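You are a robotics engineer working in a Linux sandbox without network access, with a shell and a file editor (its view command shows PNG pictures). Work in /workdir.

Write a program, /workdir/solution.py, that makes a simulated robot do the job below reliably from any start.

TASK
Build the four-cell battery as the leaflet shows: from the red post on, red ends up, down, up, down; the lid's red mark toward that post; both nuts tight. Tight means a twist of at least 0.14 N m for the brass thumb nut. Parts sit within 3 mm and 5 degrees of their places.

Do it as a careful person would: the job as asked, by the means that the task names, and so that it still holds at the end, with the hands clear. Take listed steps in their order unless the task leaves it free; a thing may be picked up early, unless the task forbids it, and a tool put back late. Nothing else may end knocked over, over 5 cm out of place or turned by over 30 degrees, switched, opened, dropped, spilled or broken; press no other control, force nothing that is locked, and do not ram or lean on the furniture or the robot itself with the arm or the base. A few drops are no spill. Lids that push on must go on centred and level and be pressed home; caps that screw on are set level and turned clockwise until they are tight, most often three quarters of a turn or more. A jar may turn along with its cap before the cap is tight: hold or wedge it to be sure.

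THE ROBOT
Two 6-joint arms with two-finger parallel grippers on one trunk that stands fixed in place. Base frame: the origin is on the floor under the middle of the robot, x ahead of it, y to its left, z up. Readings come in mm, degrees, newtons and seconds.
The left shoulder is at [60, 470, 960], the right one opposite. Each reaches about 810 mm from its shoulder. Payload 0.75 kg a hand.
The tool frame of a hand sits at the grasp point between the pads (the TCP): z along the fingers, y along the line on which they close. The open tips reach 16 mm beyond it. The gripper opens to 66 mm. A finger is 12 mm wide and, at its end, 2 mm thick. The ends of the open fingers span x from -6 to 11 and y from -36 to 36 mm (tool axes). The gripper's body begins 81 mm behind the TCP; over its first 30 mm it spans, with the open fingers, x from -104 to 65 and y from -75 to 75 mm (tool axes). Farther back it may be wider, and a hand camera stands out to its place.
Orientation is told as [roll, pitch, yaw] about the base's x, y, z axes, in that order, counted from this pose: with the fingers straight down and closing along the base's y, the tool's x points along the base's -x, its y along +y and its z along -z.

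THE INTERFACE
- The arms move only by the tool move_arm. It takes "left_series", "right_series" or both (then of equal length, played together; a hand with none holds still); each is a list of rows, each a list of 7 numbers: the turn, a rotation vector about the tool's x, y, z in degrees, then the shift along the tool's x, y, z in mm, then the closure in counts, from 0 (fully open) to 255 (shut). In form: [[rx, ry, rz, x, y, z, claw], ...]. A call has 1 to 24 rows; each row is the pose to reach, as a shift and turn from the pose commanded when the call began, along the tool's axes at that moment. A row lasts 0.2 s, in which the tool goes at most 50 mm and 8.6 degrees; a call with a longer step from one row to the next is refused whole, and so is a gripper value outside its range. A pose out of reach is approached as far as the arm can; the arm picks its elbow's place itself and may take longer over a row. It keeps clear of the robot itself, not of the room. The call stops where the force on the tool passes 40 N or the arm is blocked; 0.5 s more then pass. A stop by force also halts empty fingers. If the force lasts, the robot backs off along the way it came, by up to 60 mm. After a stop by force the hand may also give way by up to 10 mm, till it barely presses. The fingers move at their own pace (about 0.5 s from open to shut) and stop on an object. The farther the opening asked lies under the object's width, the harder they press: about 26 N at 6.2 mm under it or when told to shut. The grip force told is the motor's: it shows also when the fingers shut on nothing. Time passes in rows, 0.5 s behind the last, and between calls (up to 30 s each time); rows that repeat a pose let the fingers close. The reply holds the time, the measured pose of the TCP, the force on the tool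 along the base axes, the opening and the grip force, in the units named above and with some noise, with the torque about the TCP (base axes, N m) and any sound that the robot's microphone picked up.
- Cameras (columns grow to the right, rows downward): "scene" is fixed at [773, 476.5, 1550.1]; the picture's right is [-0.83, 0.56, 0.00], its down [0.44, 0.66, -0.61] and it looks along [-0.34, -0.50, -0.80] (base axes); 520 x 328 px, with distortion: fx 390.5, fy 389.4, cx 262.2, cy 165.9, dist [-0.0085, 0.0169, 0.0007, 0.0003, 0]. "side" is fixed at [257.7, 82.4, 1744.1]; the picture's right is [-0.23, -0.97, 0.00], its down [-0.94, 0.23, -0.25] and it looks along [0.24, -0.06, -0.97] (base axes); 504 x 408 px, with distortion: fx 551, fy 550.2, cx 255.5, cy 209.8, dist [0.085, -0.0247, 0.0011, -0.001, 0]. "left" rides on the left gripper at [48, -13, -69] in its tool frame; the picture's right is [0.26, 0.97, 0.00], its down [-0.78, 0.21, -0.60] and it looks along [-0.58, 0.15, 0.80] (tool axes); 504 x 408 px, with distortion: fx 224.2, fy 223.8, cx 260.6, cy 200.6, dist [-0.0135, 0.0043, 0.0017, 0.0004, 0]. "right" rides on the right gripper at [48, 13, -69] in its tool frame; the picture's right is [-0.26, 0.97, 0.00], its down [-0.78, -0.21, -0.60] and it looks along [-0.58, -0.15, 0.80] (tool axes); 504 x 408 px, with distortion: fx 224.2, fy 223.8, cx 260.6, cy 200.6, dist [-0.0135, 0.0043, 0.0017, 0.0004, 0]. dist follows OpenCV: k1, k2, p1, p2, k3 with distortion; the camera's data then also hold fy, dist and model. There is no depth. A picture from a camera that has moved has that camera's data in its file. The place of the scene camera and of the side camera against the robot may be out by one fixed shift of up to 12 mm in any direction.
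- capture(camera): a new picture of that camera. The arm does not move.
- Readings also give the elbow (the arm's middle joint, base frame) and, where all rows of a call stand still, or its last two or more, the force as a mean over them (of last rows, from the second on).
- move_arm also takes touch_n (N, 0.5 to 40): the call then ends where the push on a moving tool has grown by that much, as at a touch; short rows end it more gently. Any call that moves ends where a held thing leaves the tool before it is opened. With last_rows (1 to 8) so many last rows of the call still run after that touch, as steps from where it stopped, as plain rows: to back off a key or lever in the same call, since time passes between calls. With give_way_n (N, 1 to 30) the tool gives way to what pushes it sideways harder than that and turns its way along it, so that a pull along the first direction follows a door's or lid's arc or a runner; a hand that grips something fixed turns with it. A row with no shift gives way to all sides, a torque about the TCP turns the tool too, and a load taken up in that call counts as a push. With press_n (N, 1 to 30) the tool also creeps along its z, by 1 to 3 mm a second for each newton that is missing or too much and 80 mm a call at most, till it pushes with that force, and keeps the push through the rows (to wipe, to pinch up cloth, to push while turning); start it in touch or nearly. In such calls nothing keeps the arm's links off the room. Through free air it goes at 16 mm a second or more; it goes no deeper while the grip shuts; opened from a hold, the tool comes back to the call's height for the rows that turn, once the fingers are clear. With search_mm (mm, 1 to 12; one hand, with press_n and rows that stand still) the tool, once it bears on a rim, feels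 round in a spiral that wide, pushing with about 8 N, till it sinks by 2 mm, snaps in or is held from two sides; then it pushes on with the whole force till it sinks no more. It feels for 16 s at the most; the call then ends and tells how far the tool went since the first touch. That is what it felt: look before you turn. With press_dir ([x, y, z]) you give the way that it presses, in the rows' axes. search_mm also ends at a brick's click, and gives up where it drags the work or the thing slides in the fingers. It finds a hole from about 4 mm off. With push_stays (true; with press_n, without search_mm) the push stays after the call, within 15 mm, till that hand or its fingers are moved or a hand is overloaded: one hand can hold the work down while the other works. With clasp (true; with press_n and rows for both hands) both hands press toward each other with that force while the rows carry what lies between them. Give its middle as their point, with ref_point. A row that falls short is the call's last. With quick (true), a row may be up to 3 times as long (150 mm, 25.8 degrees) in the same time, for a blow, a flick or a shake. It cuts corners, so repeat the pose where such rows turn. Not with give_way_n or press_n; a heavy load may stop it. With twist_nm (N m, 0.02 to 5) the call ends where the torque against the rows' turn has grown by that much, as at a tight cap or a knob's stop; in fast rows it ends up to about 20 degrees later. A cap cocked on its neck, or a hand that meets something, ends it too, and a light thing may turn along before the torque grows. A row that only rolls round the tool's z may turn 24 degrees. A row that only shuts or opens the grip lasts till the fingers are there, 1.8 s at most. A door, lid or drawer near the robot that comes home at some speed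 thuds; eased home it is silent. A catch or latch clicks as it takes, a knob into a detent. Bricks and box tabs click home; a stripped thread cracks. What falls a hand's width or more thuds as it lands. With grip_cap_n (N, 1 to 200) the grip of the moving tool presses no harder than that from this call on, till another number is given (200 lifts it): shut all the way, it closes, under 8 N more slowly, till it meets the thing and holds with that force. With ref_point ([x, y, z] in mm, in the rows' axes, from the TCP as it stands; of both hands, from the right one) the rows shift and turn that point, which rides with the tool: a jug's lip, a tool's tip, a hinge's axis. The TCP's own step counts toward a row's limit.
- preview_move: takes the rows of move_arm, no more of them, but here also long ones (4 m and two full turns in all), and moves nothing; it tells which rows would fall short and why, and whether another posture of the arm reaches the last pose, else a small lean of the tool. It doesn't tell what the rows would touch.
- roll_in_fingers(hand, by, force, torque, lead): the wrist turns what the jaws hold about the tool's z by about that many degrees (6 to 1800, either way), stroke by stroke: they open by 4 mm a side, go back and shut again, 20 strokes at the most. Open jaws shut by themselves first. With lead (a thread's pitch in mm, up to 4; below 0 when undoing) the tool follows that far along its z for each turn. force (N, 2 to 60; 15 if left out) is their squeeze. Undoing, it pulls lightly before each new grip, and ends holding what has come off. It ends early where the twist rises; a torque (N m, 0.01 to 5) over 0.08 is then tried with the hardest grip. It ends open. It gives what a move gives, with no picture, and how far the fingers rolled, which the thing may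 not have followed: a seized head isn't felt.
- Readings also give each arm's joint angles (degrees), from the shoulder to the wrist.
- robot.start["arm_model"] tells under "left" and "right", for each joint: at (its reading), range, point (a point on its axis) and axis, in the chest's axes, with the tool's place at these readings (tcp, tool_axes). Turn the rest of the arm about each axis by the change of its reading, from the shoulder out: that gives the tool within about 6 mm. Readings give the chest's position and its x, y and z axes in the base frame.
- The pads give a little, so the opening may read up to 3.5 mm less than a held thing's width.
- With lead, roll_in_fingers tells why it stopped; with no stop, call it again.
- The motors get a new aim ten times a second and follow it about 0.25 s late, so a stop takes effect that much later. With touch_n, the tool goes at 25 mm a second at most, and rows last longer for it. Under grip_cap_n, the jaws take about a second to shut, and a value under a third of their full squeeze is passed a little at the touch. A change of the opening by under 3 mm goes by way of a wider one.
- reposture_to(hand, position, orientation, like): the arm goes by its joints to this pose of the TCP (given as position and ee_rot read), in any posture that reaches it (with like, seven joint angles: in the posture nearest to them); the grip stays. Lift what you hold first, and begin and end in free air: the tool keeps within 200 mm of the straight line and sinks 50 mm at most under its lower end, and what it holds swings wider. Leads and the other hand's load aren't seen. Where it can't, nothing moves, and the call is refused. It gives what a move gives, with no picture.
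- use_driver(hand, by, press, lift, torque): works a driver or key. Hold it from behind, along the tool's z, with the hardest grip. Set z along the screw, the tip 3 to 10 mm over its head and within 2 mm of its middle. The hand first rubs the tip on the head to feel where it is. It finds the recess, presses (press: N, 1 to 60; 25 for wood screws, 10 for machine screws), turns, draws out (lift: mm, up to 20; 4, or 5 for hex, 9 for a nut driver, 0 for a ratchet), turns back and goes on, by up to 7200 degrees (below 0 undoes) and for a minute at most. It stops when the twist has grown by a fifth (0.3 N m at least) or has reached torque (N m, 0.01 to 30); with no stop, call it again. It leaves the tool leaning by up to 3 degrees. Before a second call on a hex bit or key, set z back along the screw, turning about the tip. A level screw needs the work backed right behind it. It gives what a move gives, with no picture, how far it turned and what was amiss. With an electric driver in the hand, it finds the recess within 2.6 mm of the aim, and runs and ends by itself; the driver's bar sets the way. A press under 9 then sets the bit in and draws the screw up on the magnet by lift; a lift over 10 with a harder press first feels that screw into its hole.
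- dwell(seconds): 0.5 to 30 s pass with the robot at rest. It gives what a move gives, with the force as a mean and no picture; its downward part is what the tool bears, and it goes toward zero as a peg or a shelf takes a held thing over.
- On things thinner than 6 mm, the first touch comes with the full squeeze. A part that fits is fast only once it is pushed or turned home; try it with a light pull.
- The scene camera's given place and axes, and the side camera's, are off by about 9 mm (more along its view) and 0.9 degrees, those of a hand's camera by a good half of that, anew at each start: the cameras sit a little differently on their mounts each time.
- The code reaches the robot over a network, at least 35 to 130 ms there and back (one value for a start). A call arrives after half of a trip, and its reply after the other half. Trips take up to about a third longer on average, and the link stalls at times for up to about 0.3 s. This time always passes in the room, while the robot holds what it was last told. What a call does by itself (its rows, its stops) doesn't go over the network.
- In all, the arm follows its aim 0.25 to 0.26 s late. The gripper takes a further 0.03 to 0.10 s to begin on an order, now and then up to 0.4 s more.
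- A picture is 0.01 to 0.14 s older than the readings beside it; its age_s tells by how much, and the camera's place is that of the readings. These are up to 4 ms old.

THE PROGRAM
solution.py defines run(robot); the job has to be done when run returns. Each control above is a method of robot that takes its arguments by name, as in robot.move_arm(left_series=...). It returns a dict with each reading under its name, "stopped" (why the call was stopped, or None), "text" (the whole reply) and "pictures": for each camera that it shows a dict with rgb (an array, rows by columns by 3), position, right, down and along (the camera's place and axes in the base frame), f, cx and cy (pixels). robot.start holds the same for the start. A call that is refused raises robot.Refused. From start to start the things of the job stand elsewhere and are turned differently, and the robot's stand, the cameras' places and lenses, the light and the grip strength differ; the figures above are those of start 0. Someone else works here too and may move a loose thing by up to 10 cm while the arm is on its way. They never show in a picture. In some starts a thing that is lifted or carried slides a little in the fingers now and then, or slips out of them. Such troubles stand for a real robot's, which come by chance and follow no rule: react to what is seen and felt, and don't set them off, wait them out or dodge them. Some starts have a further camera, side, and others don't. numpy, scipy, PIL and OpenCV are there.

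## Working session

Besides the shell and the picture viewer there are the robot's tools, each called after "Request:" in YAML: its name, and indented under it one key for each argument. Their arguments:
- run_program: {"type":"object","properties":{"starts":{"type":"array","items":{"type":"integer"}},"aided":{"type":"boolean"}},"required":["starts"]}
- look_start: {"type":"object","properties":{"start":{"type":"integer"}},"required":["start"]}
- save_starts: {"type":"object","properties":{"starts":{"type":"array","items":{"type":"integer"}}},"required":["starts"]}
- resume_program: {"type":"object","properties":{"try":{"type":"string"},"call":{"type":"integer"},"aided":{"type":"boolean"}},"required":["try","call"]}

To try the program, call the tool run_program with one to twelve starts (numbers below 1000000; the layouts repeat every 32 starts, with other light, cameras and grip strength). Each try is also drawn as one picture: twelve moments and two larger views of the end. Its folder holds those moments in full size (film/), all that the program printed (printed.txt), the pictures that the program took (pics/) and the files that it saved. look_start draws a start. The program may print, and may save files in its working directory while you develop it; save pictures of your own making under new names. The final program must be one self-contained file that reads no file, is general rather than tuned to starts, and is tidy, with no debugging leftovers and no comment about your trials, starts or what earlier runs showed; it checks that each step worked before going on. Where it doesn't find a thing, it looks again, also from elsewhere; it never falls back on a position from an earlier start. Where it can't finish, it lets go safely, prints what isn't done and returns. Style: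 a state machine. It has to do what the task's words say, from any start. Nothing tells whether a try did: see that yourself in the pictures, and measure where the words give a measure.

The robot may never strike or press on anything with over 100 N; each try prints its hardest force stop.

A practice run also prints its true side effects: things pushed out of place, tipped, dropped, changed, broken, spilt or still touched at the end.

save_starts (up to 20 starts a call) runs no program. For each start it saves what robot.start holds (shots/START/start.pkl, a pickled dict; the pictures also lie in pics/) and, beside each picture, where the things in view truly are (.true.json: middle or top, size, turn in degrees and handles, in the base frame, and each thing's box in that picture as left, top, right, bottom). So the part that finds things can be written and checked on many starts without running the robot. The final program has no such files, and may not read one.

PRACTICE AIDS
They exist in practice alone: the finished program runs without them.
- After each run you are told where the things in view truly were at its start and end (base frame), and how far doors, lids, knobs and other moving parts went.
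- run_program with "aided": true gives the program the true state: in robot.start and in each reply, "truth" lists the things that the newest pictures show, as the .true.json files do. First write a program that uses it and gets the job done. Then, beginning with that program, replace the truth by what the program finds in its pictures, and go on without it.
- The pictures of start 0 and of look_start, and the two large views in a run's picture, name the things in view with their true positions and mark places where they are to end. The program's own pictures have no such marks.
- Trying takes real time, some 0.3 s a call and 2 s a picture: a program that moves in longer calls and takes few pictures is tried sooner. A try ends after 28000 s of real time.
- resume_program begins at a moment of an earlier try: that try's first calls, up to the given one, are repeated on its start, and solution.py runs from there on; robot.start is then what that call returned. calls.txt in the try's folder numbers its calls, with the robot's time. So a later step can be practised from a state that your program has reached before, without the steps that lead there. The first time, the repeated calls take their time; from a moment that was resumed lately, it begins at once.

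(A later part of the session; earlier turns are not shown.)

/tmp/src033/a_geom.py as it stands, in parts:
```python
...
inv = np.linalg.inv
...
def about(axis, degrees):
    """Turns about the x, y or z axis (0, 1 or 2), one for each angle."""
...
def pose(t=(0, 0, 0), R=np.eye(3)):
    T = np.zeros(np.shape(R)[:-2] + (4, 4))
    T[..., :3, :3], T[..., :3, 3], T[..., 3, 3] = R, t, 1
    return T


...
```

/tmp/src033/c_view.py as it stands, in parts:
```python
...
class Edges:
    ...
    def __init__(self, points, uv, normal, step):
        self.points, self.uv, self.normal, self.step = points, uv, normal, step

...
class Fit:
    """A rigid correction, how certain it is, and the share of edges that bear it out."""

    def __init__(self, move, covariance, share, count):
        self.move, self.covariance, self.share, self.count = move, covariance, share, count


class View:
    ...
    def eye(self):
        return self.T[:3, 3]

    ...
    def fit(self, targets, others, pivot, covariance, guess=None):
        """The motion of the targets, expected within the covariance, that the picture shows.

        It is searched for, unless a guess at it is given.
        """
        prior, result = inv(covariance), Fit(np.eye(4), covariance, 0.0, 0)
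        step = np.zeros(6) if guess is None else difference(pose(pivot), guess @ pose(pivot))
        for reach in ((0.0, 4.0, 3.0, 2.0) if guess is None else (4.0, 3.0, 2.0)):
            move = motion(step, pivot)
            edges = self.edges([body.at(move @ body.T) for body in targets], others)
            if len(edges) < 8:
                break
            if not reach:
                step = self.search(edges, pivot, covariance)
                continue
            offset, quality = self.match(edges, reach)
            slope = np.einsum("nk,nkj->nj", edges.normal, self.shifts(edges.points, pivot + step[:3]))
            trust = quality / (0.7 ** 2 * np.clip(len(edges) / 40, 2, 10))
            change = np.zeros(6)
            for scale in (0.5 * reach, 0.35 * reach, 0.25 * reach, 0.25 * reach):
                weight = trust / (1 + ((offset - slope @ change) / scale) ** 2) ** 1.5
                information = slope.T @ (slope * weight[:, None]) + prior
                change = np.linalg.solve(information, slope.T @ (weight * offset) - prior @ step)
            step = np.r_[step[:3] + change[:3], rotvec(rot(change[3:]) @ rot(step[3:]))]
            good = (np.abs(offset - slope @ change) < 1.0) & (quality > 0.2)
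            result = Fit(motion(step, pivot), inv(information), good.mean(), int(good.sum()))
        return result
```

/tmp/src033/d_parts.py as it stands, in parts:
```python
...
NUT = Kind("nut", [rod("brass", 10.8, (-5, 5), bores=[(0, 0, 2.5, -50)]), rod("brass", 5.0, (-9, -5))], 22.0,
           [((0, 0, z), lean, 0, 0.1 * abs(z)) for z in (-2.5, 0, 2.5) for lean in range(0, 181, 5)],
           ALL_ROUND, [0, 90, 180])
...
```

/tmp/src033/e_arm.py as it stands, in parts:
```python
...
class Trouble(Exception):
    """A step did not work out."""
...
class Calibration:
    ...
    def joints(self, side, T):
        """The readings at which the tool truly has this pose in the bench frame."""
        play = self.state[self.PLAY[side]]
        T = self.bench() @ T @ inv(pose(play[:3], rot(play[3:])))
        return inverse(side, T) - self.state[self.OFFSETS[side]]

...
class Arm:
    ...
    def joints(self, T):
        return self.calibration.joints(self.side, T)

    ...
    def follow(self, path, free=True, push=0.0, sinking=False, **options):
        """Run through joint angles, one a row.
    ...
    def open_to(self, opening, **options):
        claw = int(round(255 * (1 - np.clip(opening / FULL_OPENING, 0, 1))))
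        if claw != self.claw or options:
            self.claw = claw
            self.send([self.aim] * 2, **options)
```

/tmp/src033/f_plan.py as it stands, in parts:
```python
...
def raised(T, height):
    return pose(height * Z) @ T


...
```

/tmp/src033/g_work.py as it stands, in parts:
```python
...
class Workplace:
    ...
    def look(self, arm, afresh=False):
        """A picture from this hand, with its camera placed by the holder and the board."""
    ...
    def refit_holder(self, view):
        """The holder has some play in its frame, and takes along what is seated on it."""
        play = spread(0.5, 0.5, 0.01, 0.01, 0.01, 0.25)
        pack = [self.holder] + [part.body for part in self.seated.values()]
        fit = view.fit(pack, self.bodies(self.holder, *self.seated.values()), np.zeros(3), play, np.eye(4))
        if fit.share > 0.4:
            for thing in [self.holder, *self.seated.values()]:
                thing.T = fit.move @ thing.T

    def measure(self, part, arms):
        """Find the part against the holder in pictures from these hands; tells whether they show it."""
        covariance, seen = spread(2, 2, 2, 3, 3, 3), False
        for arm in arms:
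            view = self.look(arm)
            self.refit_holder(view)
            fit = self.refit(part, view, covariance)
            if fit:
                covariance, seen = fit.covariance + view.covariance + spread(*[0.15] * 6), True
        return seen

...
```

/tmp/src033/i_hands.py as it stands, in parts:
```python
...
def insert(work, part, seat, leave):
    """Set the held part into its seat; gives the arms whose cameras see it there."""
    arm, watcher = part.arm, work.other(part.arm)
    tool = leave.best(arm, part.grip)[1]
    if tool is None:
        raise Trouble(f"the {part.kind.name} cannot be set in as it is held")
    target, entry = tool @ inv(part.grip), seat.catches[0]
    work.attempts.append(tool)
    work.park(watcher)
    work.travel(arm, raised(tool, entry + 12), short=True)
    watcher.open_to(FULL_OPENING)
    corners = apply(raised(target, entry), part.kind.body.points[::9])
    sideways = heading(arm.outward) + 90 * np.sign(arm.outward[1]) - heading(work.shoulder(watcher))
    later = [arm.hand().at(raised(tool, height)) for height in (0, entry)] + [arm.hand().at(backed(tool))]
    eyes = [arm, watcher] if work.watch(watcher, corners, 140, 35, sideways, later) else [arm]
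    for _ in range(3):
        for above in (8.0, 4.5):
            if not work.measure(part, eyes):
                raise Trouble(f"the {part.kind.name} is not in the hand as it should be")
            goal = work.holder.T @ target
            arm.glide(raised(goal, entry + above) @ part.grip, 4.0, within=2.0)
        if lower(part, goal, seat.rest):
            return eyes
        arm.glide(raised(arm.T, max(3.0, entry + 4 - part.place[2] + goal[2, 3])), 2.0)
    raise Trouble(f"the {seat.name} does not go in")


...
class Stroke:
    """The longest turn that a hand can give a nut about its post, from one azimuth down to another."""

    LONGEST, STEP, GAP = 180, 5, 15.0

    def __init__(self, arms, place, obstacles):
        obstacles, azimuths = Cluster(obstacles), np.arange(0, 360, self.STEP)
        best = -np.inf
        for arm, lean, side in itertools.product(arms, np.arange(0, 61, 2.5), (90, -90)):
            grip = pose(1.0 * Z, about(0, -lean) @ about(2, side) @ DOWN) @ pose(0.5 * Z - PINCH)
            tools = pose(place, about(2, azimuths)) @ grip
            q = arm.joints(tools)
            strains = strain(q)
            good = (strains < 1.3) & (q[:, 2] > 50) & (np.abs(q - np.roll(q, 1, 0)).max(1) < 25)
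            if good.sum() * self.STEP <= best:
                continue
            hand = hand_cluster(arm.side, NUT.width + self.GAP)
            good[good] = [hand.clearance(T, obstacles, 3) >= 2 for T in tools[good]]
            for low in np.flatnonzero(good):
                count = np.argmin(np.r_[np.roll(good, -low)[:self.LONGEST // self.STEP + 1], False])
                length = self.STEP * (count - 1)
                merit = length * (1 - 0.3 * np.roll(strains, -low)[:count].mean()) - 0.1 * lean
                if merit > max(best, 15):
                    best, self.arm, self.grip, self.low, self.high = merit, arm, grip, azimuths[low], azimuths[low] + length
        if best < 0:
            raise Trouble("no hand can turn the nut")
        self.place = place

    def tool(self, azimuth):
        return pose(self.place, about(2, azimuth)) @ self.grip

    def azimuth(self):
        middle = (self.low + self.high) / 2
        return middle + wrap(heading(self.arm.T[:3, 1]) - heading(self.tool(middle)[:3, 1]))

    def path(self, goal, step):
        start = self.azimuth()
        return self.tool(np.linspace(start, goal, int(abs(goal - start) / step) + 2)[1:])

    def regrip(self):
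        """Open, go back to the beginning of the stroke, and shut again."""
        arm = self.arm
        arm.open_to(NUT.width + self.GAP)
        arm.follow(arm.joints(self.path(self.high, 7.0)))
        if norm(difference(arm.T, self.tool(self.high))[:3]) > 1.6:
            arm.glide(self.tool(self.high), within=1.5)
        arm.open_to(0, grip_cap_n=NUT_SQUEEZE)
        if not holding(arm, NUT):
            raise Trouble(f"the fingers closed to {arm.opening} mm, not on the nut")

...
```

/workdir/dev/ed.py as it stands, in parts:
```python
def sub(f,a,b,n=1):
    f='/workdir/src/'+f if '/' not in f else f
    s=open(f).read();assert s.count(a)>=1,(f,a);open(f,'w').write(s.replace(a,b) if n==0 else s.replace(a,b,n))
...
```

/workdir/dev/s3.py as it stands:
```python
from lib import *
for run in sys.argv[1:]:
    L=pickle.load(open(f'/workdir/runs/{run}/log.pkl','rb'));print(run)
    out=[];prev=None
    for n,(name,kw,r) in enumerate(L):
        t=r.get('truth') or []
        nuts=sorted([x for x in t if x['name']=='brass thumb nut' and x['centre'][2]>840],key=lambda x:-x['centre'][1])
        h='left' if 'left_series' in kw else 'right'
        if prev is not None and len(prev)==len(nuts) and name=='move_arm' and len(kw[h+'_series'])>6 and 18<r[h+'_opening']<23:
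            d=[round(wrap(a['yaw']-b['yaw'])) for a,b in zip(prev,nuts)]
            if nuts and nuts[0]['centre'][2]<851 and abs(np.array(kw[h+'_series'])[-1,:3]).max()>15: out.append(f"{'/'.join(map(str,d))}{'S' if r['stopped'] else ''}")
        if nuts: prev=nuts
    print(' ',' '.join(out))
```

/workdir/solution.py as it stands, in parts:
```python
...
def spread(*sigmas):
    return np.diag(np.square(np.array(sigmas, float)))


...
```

```bash
cd /workdir/dev; python3 - <<'E'
from ed import *
sub('i_hands.py','LONGEST, STEP, GAP = 180, 5, 15.0','LONGEST, STEP, GAP, LIFTS = 180, 5, 15.0, (4.0, 8.0, 12.0, 13.0)')
sub('i_hands.py','grip = pose(1.0 * Z, about(0, -lean)','grip = pose(2.0 * Z, about(0, -lean)')
sub('i_hands.py','''        """Open, go back to the beginning of the stroke, and shut again."""
        arm = self.arm
        arm.open_to(NUT.width + self.GAP)
        arm.follow(arm.joints(self.path(self.high, 7.0)))
''','''        """Open, go back to the beginning of the stroke with the finger tips well above the lid, and shut again."""
        arm, start = self.arm, self.azimuth()
        arm.open_to(NUT.width + self.GAP)
        if abs(self.high - start) > 3:
            up = [raised(self.tool(start), lift) for lift in self.LIFTS]
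            down = [raised(self.tool(self.high), self.LIFTS[-1] - lift) for lift in self.LIFTS]
            arm.follow(arm.joints(np.array([*up, *raised(self.path(self.high, 7.0), self.LIFTS[-1]), *down])))
''')
sub('c_view.py','''    def __init__(self, move, covariance, share, count):
        self.move, self.covariance, self.share, self.count = move, covariance, share, count
''','''    def __init__(self, move, covariance, count=0, total=0):
        self.move, self.covariance = move, covariance
        self.count, self.total, self.share = count, total, count / max(total, 1)
''')
sub('c_view.py','Fit(np.eye(4), covariance, 0.0, 0)','Fit(np.eye(4), covariance)')
sub('c_view.py','inv(information), good.mean(), int(good.sum()))','inv(information), int(good.sum()), len(good))')
sub('g_work.py','''        if fit.share > 0.4:
            for thing''','''        if fit.share < 0.15 and fit.total > 150:
            raise Trouble("the holder is not seen to stand in its frame")
        if fit.share > 0.4:
            for thing''')
E
grep -n "Fit(" ../src/*.py; grep -n "refit_holder\|\.measure(\|check_grip" ../src/*.py
```

```text
../src/c_view.py:210:        prior, result = inv(covariance), Fit(np.eye(4), covariance)
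../src/c_view.py:230:            result = Fit(motion(step, pivot), inv(information), int(good.sum()), len(good))
../src/g_work.py:216:    def refit_holder(self, view):
../src/g_work.py:232:            self.refit_holder(view)
../src/g_work.py:238:    def check_grip(self, part):
../src/g_work.py:240:        if not self.measure(part, [part.arm]):
../src/i_hands.py:34:    work.check_grip(part)
../src/i_hands.py:52:    work.check_grip(part)
../src/i_hands.py:57:    work.check_grip(part)
../src/i_hands.py:68:    work.check_grip(part)
../src/i_hands.py:127:            if not work.measure(part, eyes):
../src/j_job.py:189:        if not (work.measure(part, eyes) and self.sitting(part, seat)):
../src/j_job.py:228:            if not (work.measure(nut, [stroke.arm]) and self.sitting(nut, seat)):
../src/j_job.py:245:                work.refit_holder(view)
```

```bash
cd /workdir/dev; python3 - <<'E'
from ed import *
sub('g_work.py','''        if fit.share < 0.15 and fit.total > 150:
            raise Trouble("the holder is not seen to stand in its frame")
''','')
sub('g_work.py','''        """The holder has some play in its frame, and takes along what is seated on it."""''','''        """Follow the holder, with what is seated on it, within its play; tells whether it may still stand there."""''')
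sub('g_work.py','''                thing.T = fit.move @ thing.T

''','''                thing.T = fit.move @ thing.T
        return fit.share > 0.15 or fit.total < 150

''')
sub('g_work.py','''tells whether they show it."""
        covariance, seen = spread(2, 2, 2, 3, 3, 3), False
        for arm in arms:
            view = self.look(arm)
            self.refit_holder(view)
''','''tells whether they show both."""
        covariance, seen = spread(2, 2, 2, 3, 3, 3), False
        for arm in arms:
            view = self.look(arm)
            if not self.refit_holder(view):
                return False
''')
sub('i_hands.py','''raise Trouble(f"the {part.kind.name} is not in the hand as it should be")''','''raise Trouble(f"the {part.kind.name} and the holder are not seen as they should be")''')
E
export OMP_NUM_THREADS=1; cat fake.py | head -80; cd ..; python3 dev/build.py dev/z0.py; python3 -m pyflakes solution.py 2>/dev/null | head
```

```text
"""kinematic fake robot with rendered pictures: a smoke test of the state machine"""
from layouts import *
class Sim:
    class Refused(Exception): pass
    def __init__(s,k):
        s.start=pickle.load(open(f'/workdir/shots/{k}/start.pkl','rb'));s.H,P=layout(k);s.n=0;s.log=[0]
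        s.B=pose(s.H);s.parts=[[kd,s.B@T,None,None] for kd,T in P];s.r={k:v for k,v in s.start.items() if k!='pictures'}
        s.T={h:pose(s.r[h+'_position'],rpy(s.r[h+'_ee_rot'])) for h in SIDES};s.cmd=dict(s.T);s.t=0;s.spun={}
    def bodies(s):
        return [b.at(s.B) for b in SCENERY+[HOLDER]]+[p[0].body.at(p[1]) for p in s.parts]+[hand_body(h,round(s.r[h+'_opening']*2)/2).at(s.T[h]) for h in SIDES]
    def capture(s,camera):
        s.n+=1;p=dict(s.start['pictures'][camera])
        if camera in SIDES:
            C=s.T[camera]@MOUNTS[camera];p.update(position=C[:3,3],right=C[:3,0],down=C[:3,1],along=C[:3,2])
        v=View(p);im=render(v,s.bodies())[...,::-1].astype(np.float32)
        p['rgb']=np.clip(cv2.GaussianBlur(im,(0,0),.7)+np.random.normal(0,2,im.shape),0,255).astype(np.uint8)
        return dict(pictures={camera:p})
    def move_arm(s,left_series=None,right_series=None,twist_nm=None,**o):
        s.n+=1;h='left' if left_series else 'right';rows=left_series or right_series;r=rows[-1];s.t+=.2*len(rows)+.5;stop=None
        c0=s.cmd[h];old=s.T[h];q=inverse(h,old)
        for r in rows:
            s.cmd[h]=c0@pose(r[3:6],rot(r[:3]));a=inverse(h,s.cmd[h])
            st=norm((forward(h,a)@(0,0,-WRIST,1))[:2]-SHOULDERS[h][:2])/590;lag=JOINT_LAG.copy();lag[0,1]+=SHOULDER_LAG_AT_STRETCH*st**1.5
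            q=np.clip(q,a-lag[1],a-lag[0])
        T=forward(h,q)
        for p in s.parts:
            if p[2]==h and p[0] is NUT and abs(abs(p[1][1,3]-s.H[1])-61)<3 and abs(p[1][0,3]-s.H[0])<3 and p[1][2,3]-s.H[2]<98 and twist_nm:
                k=id(p);s.spun[k]=s.spun.get(k,0)+abs(rotvec(T[:3,:3]@old[:3,:3].T)[2]);s.spun['on']=k
                p[1]=pose((*p[1][:2,3],s.H[2]+NUT_SEAT+max(0,4.7-s.spun[k]/450)));p[3]=None
                if s.spun[k]>2100: stop='torque';T=old;s.cmd[h]=forward(h,inverse(h,old)+lag.mean(0))
        s.T[h]=T;op=66*(1-r[6]/255)
        for p in s.parts:
            if p[2]==h and p[3] is not None: p[1]=T@p[3]
            loc=apply(inv(p[1])@T,PINCH)
            if op<p[0].width and (p[0].body.planes@(*loc,1)).max(1).min()<3:
                if s.r[h+'_opening']>p[0].width: p[2],p[3]=h,(None if id(p) in s.spun else inv(T)@p[1])
                op=p[0].width-1.2
            elif p[2]==h:
                p[2]=None
                for st in SEATS:
                    G=s.B@raised(st.T,st.rest)
                    if st.kind is p[0] and norm(G[:3,3]-p[1][:3,3])<4.5 and id(p) not in s.spun: p[1]=Part(p[0],p[1]).like(G)
        s.r.update({h+'_position':T[:3,3].tolist(),h+'_ee_rot':Rotation.from_matrix(T[:3,:3]@DOWN.T).as_euler('xyz',degrees=True).tolist(),h+'_opening':op,'stopped':stop,'time':s.t})
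        return dict(s.r)
if __name__=='__main__':
    import lib
    for f in ('recorder','z0'): exec(open(f'/workdir/dev/{f}.py').read(),lib.__dict__)
    lib.main(Sim(int(sys.argv[1])))
```

Request:
run_program:
  starts: [28,10,3]
  aided: true

```text
start 28: the program ran to its end; ended at 2032 s after 787 calls; force stops 0; side effects: none; picture: runs/034_start28/film.png
truly, at the start (base frame, mm): teal cell middle [440.0, 250.0, 769.0], turned 0.0 degrees; teal cell middle [440.0, 145.0, 769.0], turned 0.0 degrees; teal cell middle [500.0, 250.0, 769.0], turned 0.0 degrees; teal cell middle [500.0, 145.0, 769.0], turned 0.0 degrees; white spacer middle [440.0, -175.0, 763.0], turned -90.0 degrees; grey contact lid middle [510.0, -175.0, 774.0], turned -90.0 degrees; brass thumb nut middle [388.0, 142.0, 760.0], turned -89.0 degrees; brass thumb nut middle [372.0, -205.0, 757.0], turned -41.0 degrees; cell holder middle [485.0, 10.0, 807.0], turned -90.0 degrees; cream pack board middle [475.0, 10.0, 758.0], turned -90.0 degrees; roll stick middle [495.0, 402.0, 816.0], turned to -0.0 degrees (shut -25.0, open 25.0); cell leaflet middle [655.0, 40.0, 883.0], turned -90.0 degrees; transmitter power button middle [495.0, 450.0, 792.0], slid to -0.0 (shut 0.0, open 2.0); radio transmitter middle [518.0, 450.0, 771.0], turned -90.0 degrees
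truly, at the end (base frame, mm): teal cell middle [484.0, -28.0, 799.0], turned 30.0 degrees; teal cell middle [484.0, 21.0, 799.0], turned 172.0 degrees; teal cell middle [485.0, -3.0, 799.0], turned -90.0 degrees; teal cell middle [484.0, 46.0, 799.0], turned -22.0 degrees; white spacer middle [484.0, 9.0, 823.0], turned -90.0 degrees; grey contact lid middle [484.0, 9.0, 842.0], turned -90.0 degrees; brass thumb nut middle [484.0, 70.0, 849.0], turned -58.0 degrees; brass thumb nut middle [484.0, -52.0, 849.0], turned -132.0 degrees; radio transmitter middle [518.0, 450.0, 771.0], turned -90.0 degrees; cell holder middle [484.0, 9.0, 807.0], turned -90.0 degrees; cream pack board middle [475.0, 9.0, 758.0], turned -90.0 degrees; cell leaflet middle [655.0, 40.0, 883.0], turned -90.0 degrees
truly, parts that move: roll stick turns from -25 (shut) to 25 (open) degrees: -0 at the start, -0 to -0 on the way, -0 at the end; transmitter power button slides from 0 (shut) to 2 (open) mm: -0 at the start, -0 to -0 on the way, -0 at the end; motor bell turns from 0 (shut) to 360 (open) degrees: 0 at the start, 0 to 0 on the way, 0 at the end; pliers handle turns from 0 (shut) to 35 (open) degrees: 0 at the start, 0 to 0 on the way, 0 at the end; arming switch turns from -25 (shut) to 25 (open) degrees: -25 at the start, -25 to -25 on the way, -25 at the end; throttle stick turns from -25 (shut) to 25 (open) degrees: -25 at the start, -25 to -25 on the way, -25 at the end; top parts cabinet drawer slides from 0 (shut) to 315 (open) mm: 0 at the start, 0 to 0 on the way, 0 at the end; second parts cabinet drawer slides from 0 (shut) to 315 (open) mm: 0 at the start, 0 to 0 on the way, 0 at the end
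calls 787 cpu 442 troubles 5 report c787 t2032  The battery is built and both nuts are tight.

start 10: the program ran to its end; ended at 2559 s after 1013 calls; force stops 0; side effects: none; picture: runs/034_start10/film.png
truly, at the start (base frame, mm): teal cell middle [540.0, 250.0, 769.0], turned 0.0 degrees; teal cell middle [540.0, 145.0, 769.0], turned 0.0 degrees; teal cell middle [600.0, 250.0, 769.0], turned 0.0 degrees; teal cell middle [600.0, 145.0, 769.0], turned 0.0 degrees; white spacer middle [512.0, -201.0, 763.0], turned 107.0 degrees; grey contact lid middle [597.0, -152.0, 774.0], turned 93.0 degrees; brass thumb nut middle [473.0, 173.0, 757.0], turned 178.0 degrees; brass thumb nut middle [522.0, 23.0, 766.0], turned 104.0 degrees; cell holder middle [585.0, 10.0, 807.0], turned -90.0 degrees; cream pack board middle [575.0, 10.0, 758.0], turned -90.0 degrees; roll stick middle [595.0, 402.0, 816.0], turned to -0.0 degrees (shut -25.0, open 25.0); transmitter power button middle [595.0, 450.0, 792.0], slid to -0.0 (shut 0.0, open 2.0); radio transmitter middle [618.0, 450.0, 771.0], turned -90.0 degrees; throttle stick middle [583.0, 498.0, 813.0], turned to -25.0 degrees (shut -25.0, open 25.0); cell leaflet middle [755.0, 40.0, 883.0], turned -90.0 degrees
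truly, at the end (base frame, mm): teal cell middle [583.0, -27.0, 799.0], turned 173.0 degrees; teal cell middle [584.0, 23.0, 799.0], turned 38.0 degrees; teal cell middle [583.0, -2.0, 799.0], turned -7.0 degrees; teal cell middle [584.0, 47.0, 799.0], turned -17.0 degrees; white spacer middle [583.0, 10.0, 823.0], turned 90.0 degrees; grey contact lid middle [583.0, 10.0, 842.0], turned -90.0 degrees; brass thumb nut middle [584.0, -51.0, 849.0], turned 170.0 degrees; brass thumb nut middle [584.0, 71.0, 849.0], turned 41.0 degrees; roll stick middle [595.0, 402.0, 816.0], turned to -0.0 degrees (shut -25.0, open 25.0); transmitter power button middle [595.0, 450.0, 792.0], slid to -0.0 (shut 0.0, open 2.0); throttle stick middle [583.0, 498.0, 813.0], turned to -25.0 degrees (shut -25.0, open 25.0); radio transmitter middle [618.0, 450.0, 771.0], turned -90.0 degrees; arming switch middle [650.0, 518.0, 806.0], turned to -25.0 degrees (shut -25.0, open 25.0)
truly, parts that move: roll stick turns from -25 (shut) to 25 (open) degrees: -0 at the start, -0 to -0 on the way, -0 at the end; transmitter power button slides from 0 (shut) to 2 (open) mm: -0 at the start, -0 to -0 on the way, -0 at the end; throttle stick turns from -25 (shut) to 25 (open) degrees: -25 at the start, -25 to -25 on the way, -25 at the end; arming switch turns from -25 (shut) to 25 (open) degrees: -25 at the start, -25 to -25 on the way, -25 at the end; top parts cabinet drawer slides from 0 (shut) to 315 (open) mm: 0 at the start, 0 to 0 on the way, 0 at the end; motor bell turns from 0 (shut) to 360 (open) degrees: 0 at the start, 0 to 0 on the way, 0 at the end; tare button slides from 0 (shut) to 2 (open) mm: -0 at the start, -0 to -0 on the way, -0 at the end; pliers handle turns from 0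 (shut) to 35 (open) degrees: 0 at the start, 0 to 0 on the way, 0 at the end
calls 1013 cpu 511 troubles 1 report c1013 t2559  The battery is built and both nuts are tight.

start 3: the program ran to its end; ended at 1912 s after 733 calls; force stops 0; side effects: none; picture: runs/034_start3/film.png
truly, at the start (base frame, mm): teal cell middle [390.0, 200.0, 769.0], turned 0.0 degrees; teal cell middle [390.0, 95.0, 769.0], turned 0.0 degrees; teal cell middle [450.0, 200.0, 769.0], turned 0.0 degrees; teal cell middle [450.0, 95.0, 769.0], turned 0.0 degrees; white spacer middle [390.0, -225.0, 763.0], turned -90.0 degrees; grey contact lid middle [460.0, -225.0, 774.0], turned -90.0 degrees; brass thumb nut middle [478.0, 5.0, 766.0], turned -26.0 degrees; brass thumb nut middle [340.0, -180.0, 758.0], turned 34.0 degrees; radio transmitter middle [467.0, 400.0, 771.0], turned -90.0 degrees; throttle stick middle [433.0, 448.0, 813.0], turned to -25.0 degrees (shut -25.0, open 25.0); cell holder middle [435.0, -40.0, 807.0], turned -90.0 degrees; cream pack board middle [425.0, -40.0, 758.0], turned -90.0 degrees; arming switch middle [500.0, 469.0, 806.0], turned to -25.0 degrees (shut -25.0, open 25.0); cell leaflet middle [606.0, -6.0, 883.0], turned -90.0 degrees; tare button middle [632.0, 425.0, 772.0], slid to -0.0 (shut 0.0, open 2.0); red propeller nut middle [736.0, -229.0, 947.0], turned -90.0 degrees
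truly, at the end (base frame, mm): teal cell middle [434.0, -76.0, 799.0], turned -151.0 degrees; teal cell middle [434.0, -27.0, 799.0], turned 0.0 degrees; teal cell middle [434.0, -51.0, 799.0], turned -98.0 degrees; teal cell middle [434.0, -2.0, 799.0], turned -119.0 degrees; white spacer middle [434.0, -39.0, 823.0], turned -90.0 degrees; grey contact lid middle [434.0, -39.0, 842.0], turned -90.0 degrees; brass thumb nut middle [434.0, 22.0, 849.0], turned -90.0 degrees; brass thumb nut middle [434.0, -100.0, 849.0], turned 34.0 degrees; roll stick middle [445.0, 352.0, 816.0], turned to -0.0 degrees (shut -25.0, open 25.0); radio transmitter middle [467.0, 400.0, 771.0], turned -90.0 degrees; arming switch middle [500.0, 469.0, 806.0], turned to -25.0 degrees (shut -25.0, open 25.0); cell holder middle [434.0, -39.0, 807.0], turned -90.0 degrees; cream pack board middle [425.0, -40.0, 758.0], turned -90.0 degrees; red propeller nut middle [736.0, -229.0, 947.0], turned -90.0 degrees; tare button middle [632.0, 425.0, 772.0], slid to -0.0 (shut 0.0, open 2.0); motor bell middle [736.0, -229.0, 925.0], turned to 0.0 degrees (shut 0.0, open 360.0)
truly, parts that move: throttle stick turns from -25 (shut) to 25 (open) degrees: -25 at the start, -25 to -25 on the way, -25 at the end; arming switch turns from -25 (shut) to 25 (open) degrees: -25 at the start, -25 to -25 on the way, -25 at the end; tare button slides from 0 (shut) to 2 (open) mm: -0 at the start, -0 to -0 on the way, -0 at the end; motor bell turns from 0 (shut) to 360 (open) degrees: 0 at the start, 0 to 0 on the way, 0 at the end; roll stick turns from -25 (shut) to 25 (open) degrees: -0 at the start, -0 to -0 on the way, -0 at the end; transmitter power button slides from 0 (shut) to 2 (open) mm: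 -0 at the start, -0 to -0 on the way, -0 at the end; top parts cabinet drawer slides from 0 (shut) to 315 (open) mm: 0 at the start, 0 to 0 on the way, 0 at the end; second parts cabinet drawer slides from 0 (shut) to 315 (open) mm: 0 at the start, 0 to 0 on the way, 0 at the end
calls 733 cpu 435 troubles 0 report c733 t1912  The battery is built and both nuts are tight.
```

```bash
cd /workdir; for r in 28 10 3; do echo "== $r"; grep -B1 -A3 '^!!' runs/034_start$r/out.txt | cut -c1-260; grep "screw_down" runs/034_start$r/out.txt | cut -c1-520; done; cd dev; python3 s3.py 034_start28 034_start10 034_start3
```

```text
== 28
#take c286 t752  pick right 40@-90 q88 R289:0.63 fNO 
!!c289 take: the lid is not where it was seen

#recover c289 t763  
#inspect c290 t768 lid R293:0.76 
!!c293 -> l[25 -184 0]t0y0m1.73 inspect: the lid is not where it was seen

#recover c293 t776  
#survey c294 t782  L296:0.77 R299:0.92 l[-46 -164 0]t0y1m1.56 n[-99 132 2]t90y-180m1.53 n[-112 -215 0]t0y103m1.35 
--
  R331:0.44 f0.89/2.1mm0d L332:0.42 f0.45/0.8mm1d NOSIT [0.9 2.4 0.0 -0.1 -0.2 -0.0] 
!!c332 set_in: the lid is not seen in its seat

#recover c332 t876  
#inspect c334 t886 lid L336:0.51 sit [1.1 0.7 -0.1 0.1 -1.0 0.0] -> l[0 0 68]t1y0m1.56 
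--
#take c340 t916  pick left 10@-179 q101 L344:1.00 fNO 
!!c344 take: the nut is not where it was seen

#recover c344 t938  
#inspect c346 t946 nut on the red post L349:0.84 L351:0.74 -> n[-99 132 2]t90y-178m1.53 
--
#inspect c540 t1430 nut on the black post R543:0.75 R545:0.37 
!!c545 -> n[-114 -197 2]t90y-180m1.10 inspect: the nut is not where it was seen

#recover c545 t1449  
#inspect c547 t1461 nut on the black post R549:0.79 R552:0.00 -> n[-112 -215 0]t0y61m1.72 
#screw_down c379 t1021  stroke left 155 32 L384:0.74 f0.61/1.0mm0d L387:0.74 f0.59/0.2mm0d 154 154 154 154 153 154 154 154 L439:0.54 f0.65/0.6mm1d sit [-0.2 -0.3 1.7 0.4 0.6 0.0] L442:0.73 f0.60/0.4mm0d L444:0.73 f0.56/0.2mm0d 154 155 154 154 154 154 135S 34 6S 34 39 34 20S 34 23S L540:0.62 f0.44/0.9mm0d sit [-0.2 -0.7 0.6 0.1 0.3 0.0] 
#screw_down c581 t1543  stroke right 140 35 R586:0.51 f0.56/0.4mm0d R591:0.52 f0.50/0.4mm0d 139 139 140 140 139 139 139 140 139 R643:0.45 f0.64/0.2mm0d sit [-0.3 0.2 2.1 0.1 -0.2 -0.0] R646:0.47 f0.53/0.9mm0d R649:0.50 f0.51/0.1mm0d 139 139 139 139 139 139 84S 33 1S 33 39 33 1S 33 1S R729:0.56 f0.53/0.9mm1d sit [0.3 -0.5 0.9 -0.1 -0.6 -0.0] 
#screw_down c729 t1917  stroke left 150 28 L733:0.76 f0.65/0.6mm0d L739:0.78 f0.64/0.2mm0d 15S 34 39 34 19S 34 18S L783:0.67 f0.52/0.8mm1d sit [-0.6 -0.4 0.4 -0.9 0.9 -0.0] 
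== 10
#set_in c356 t932  
!!c357 set_in: the right arm was stopped: stopped in row 11 (right hand): the held thing left the tool; the commanded pose is now the measured one

#recover c357 t936  
#survey c359 t942  L362:0.82 R368:0.83 s[-54 -213 4]t0y16m1.65 l[12 -163 0]t0y-177m1.56 n[-112 163 0]t0y21m1.84 n[-63 13 9]t0y134m1.59 
#screw_down c528 t1358  stroke left 95 45 L533:0.75 f0.61/0.8mm0d L535:0.77 f0.60/0.2mm0d 94 94 94 94 94 94 94 94 94 94 94 94 94 L618:0.78 f0.56/0.9mm2d sit [0.1 0.1 1.4 -2.4 0.7 -0.0] L621:0.79 f0.64/1.1mm0d L624:0.78 f0.63/0.3mm0d 94 94 94 94 94 94 94 94 94 94 42S 34 36S 34 1S 34 38 34 3S 34 2S L747:0.76 f0.64/0.4mm1d sit [1.2 -0.2 -0.4 0.3 0.4 0.0] 
#screw_down c787 t1987  stroke right 80 48 R793:0.57 f0.62/0.8mm1d R797:0.51 f0.52/0.1mm0d 80 80 79 80 80 80 80 80 80 80 80 80 80 79 80 80 R871:0.57 f0.46/0.7mm1d sit [-0.1 0.1 2.2 -0.8 -0.1 -0.0] R873:0.55 f0.57/1.2mm0d R875:0.52 f0.41/0.4mm0d 80 80 80 80 80 80 80 80 80 80 80 79 3S 34 1S 34 17S R960:0.39 f0.69/0.7mm2d sit [0.4 -1.1 0.1 1.7 -1.8 0.0] 
#screw_down c960 t2454  stroke left 95 45 L964:0.60 f0.60/1.3mm0d L967:0.55 f0.59/0.6mm0d 94 3S 34 4S 35 6S L1009:0.75 f0.60/0.9mm1d sit [1.5 -0.2 -0.8 1.0 -0.5 0.0] 
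== 3
#screw_down c379 t1030  stroke left 140 35 L384:0.78 f0.60/0.8mm0d L387:0.79 f0.66/0.2mm0d 140 139 139 139 139 139 139 139 139 L446:0.56 f0.60/1.0mm0d sit [-0.1 0.6 1.8 0.2 0.1 -0.0] L449:0.73 f0.58/0.9mm0d L453:0.70 f0.66/0.2mm0d 140 139 139 139 139 139 138S 33 1S 33 1S L515:0.73 f0.64/1.1mm1d sit [-0.2 -0.2 -0.0 -0.1 0.7 -0.0] 
#screw_down c549 t1471  stroke right 180 0 R554:0.76 f0.48/1.1mm0d R556:0.66 f0.44/0.2mm0d 180 180 179 180 180 180 180 R603:0.97 f0.72/0.5mm0d sit [0.6 -1.1 1.8 0.1 -0.2 -0.0] R606:0.76 f0.55/1.1mm0d R609:0.71 f0.51/0.3mm0d 180 179 180 180 179 6S 32 1S 32 2S R667:0.74 f0.54/1.2mm1d sit [0.8 -1.7 1.7 0.5 0.3 -0.0] 
#screw_down c667 t1778  stroke left 140 32 L671:0.73 f0.57/0.5mm0d L674:0.73 f0.60/0.2mm0d 1S 34 38S 34 38 34 2S 34 2S L729:0.75 f0.67/0.3mm1d sit [0.1 0.0 -0.1 0.3 0.7 -0.0] 
034_start28
  145 148 144 145 124S 6 6S 14 1 1 0S 1 0S 0/138 0/140 0/140 0/143 0/143 0/142 0/141 0/140 0/139 0/136 0/136 0/140 0/141 0/142 0/144 0/87S 0/19 0/0S 0/1 0/1 0/0 0/0S 0/1 0/0S 0/0S 1/0 0/0 1/0 0/0S 1/0 0/0S
034_start10
  95 92 95 94 90 95 29S 25 2S 1 -1S 1 2 1 0S 1 0S 0 0/14 0/80 0/77 0/75 0/77 0/79 0/81 0/81 0/77 0/78 0/79 0/80 0/81 0/79 0/74 0/77 0/79 0/81 0/80 0/76 0/77 0/79 0/81 0/81 0/77 0/75 0/76 0/79 0/73 -1/2S 1/7 0/3S 0/20 0/-1S 2/1 0/0S 1/1 0/-1S 1/1 0/-1S
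034_start3
  139 142 141 141 113S 4 0S 0 0S 0/166 0/166 0/166 0/166 0/166 0/166 0/166 0/166 0/166 0/166 1/167 1/165 0/8S 1/23 0/0S 0/1 0/1S 0/0S 1/0 2/1S 1/0 2/1 1/0 -1/0S 1/0 0/0S
```

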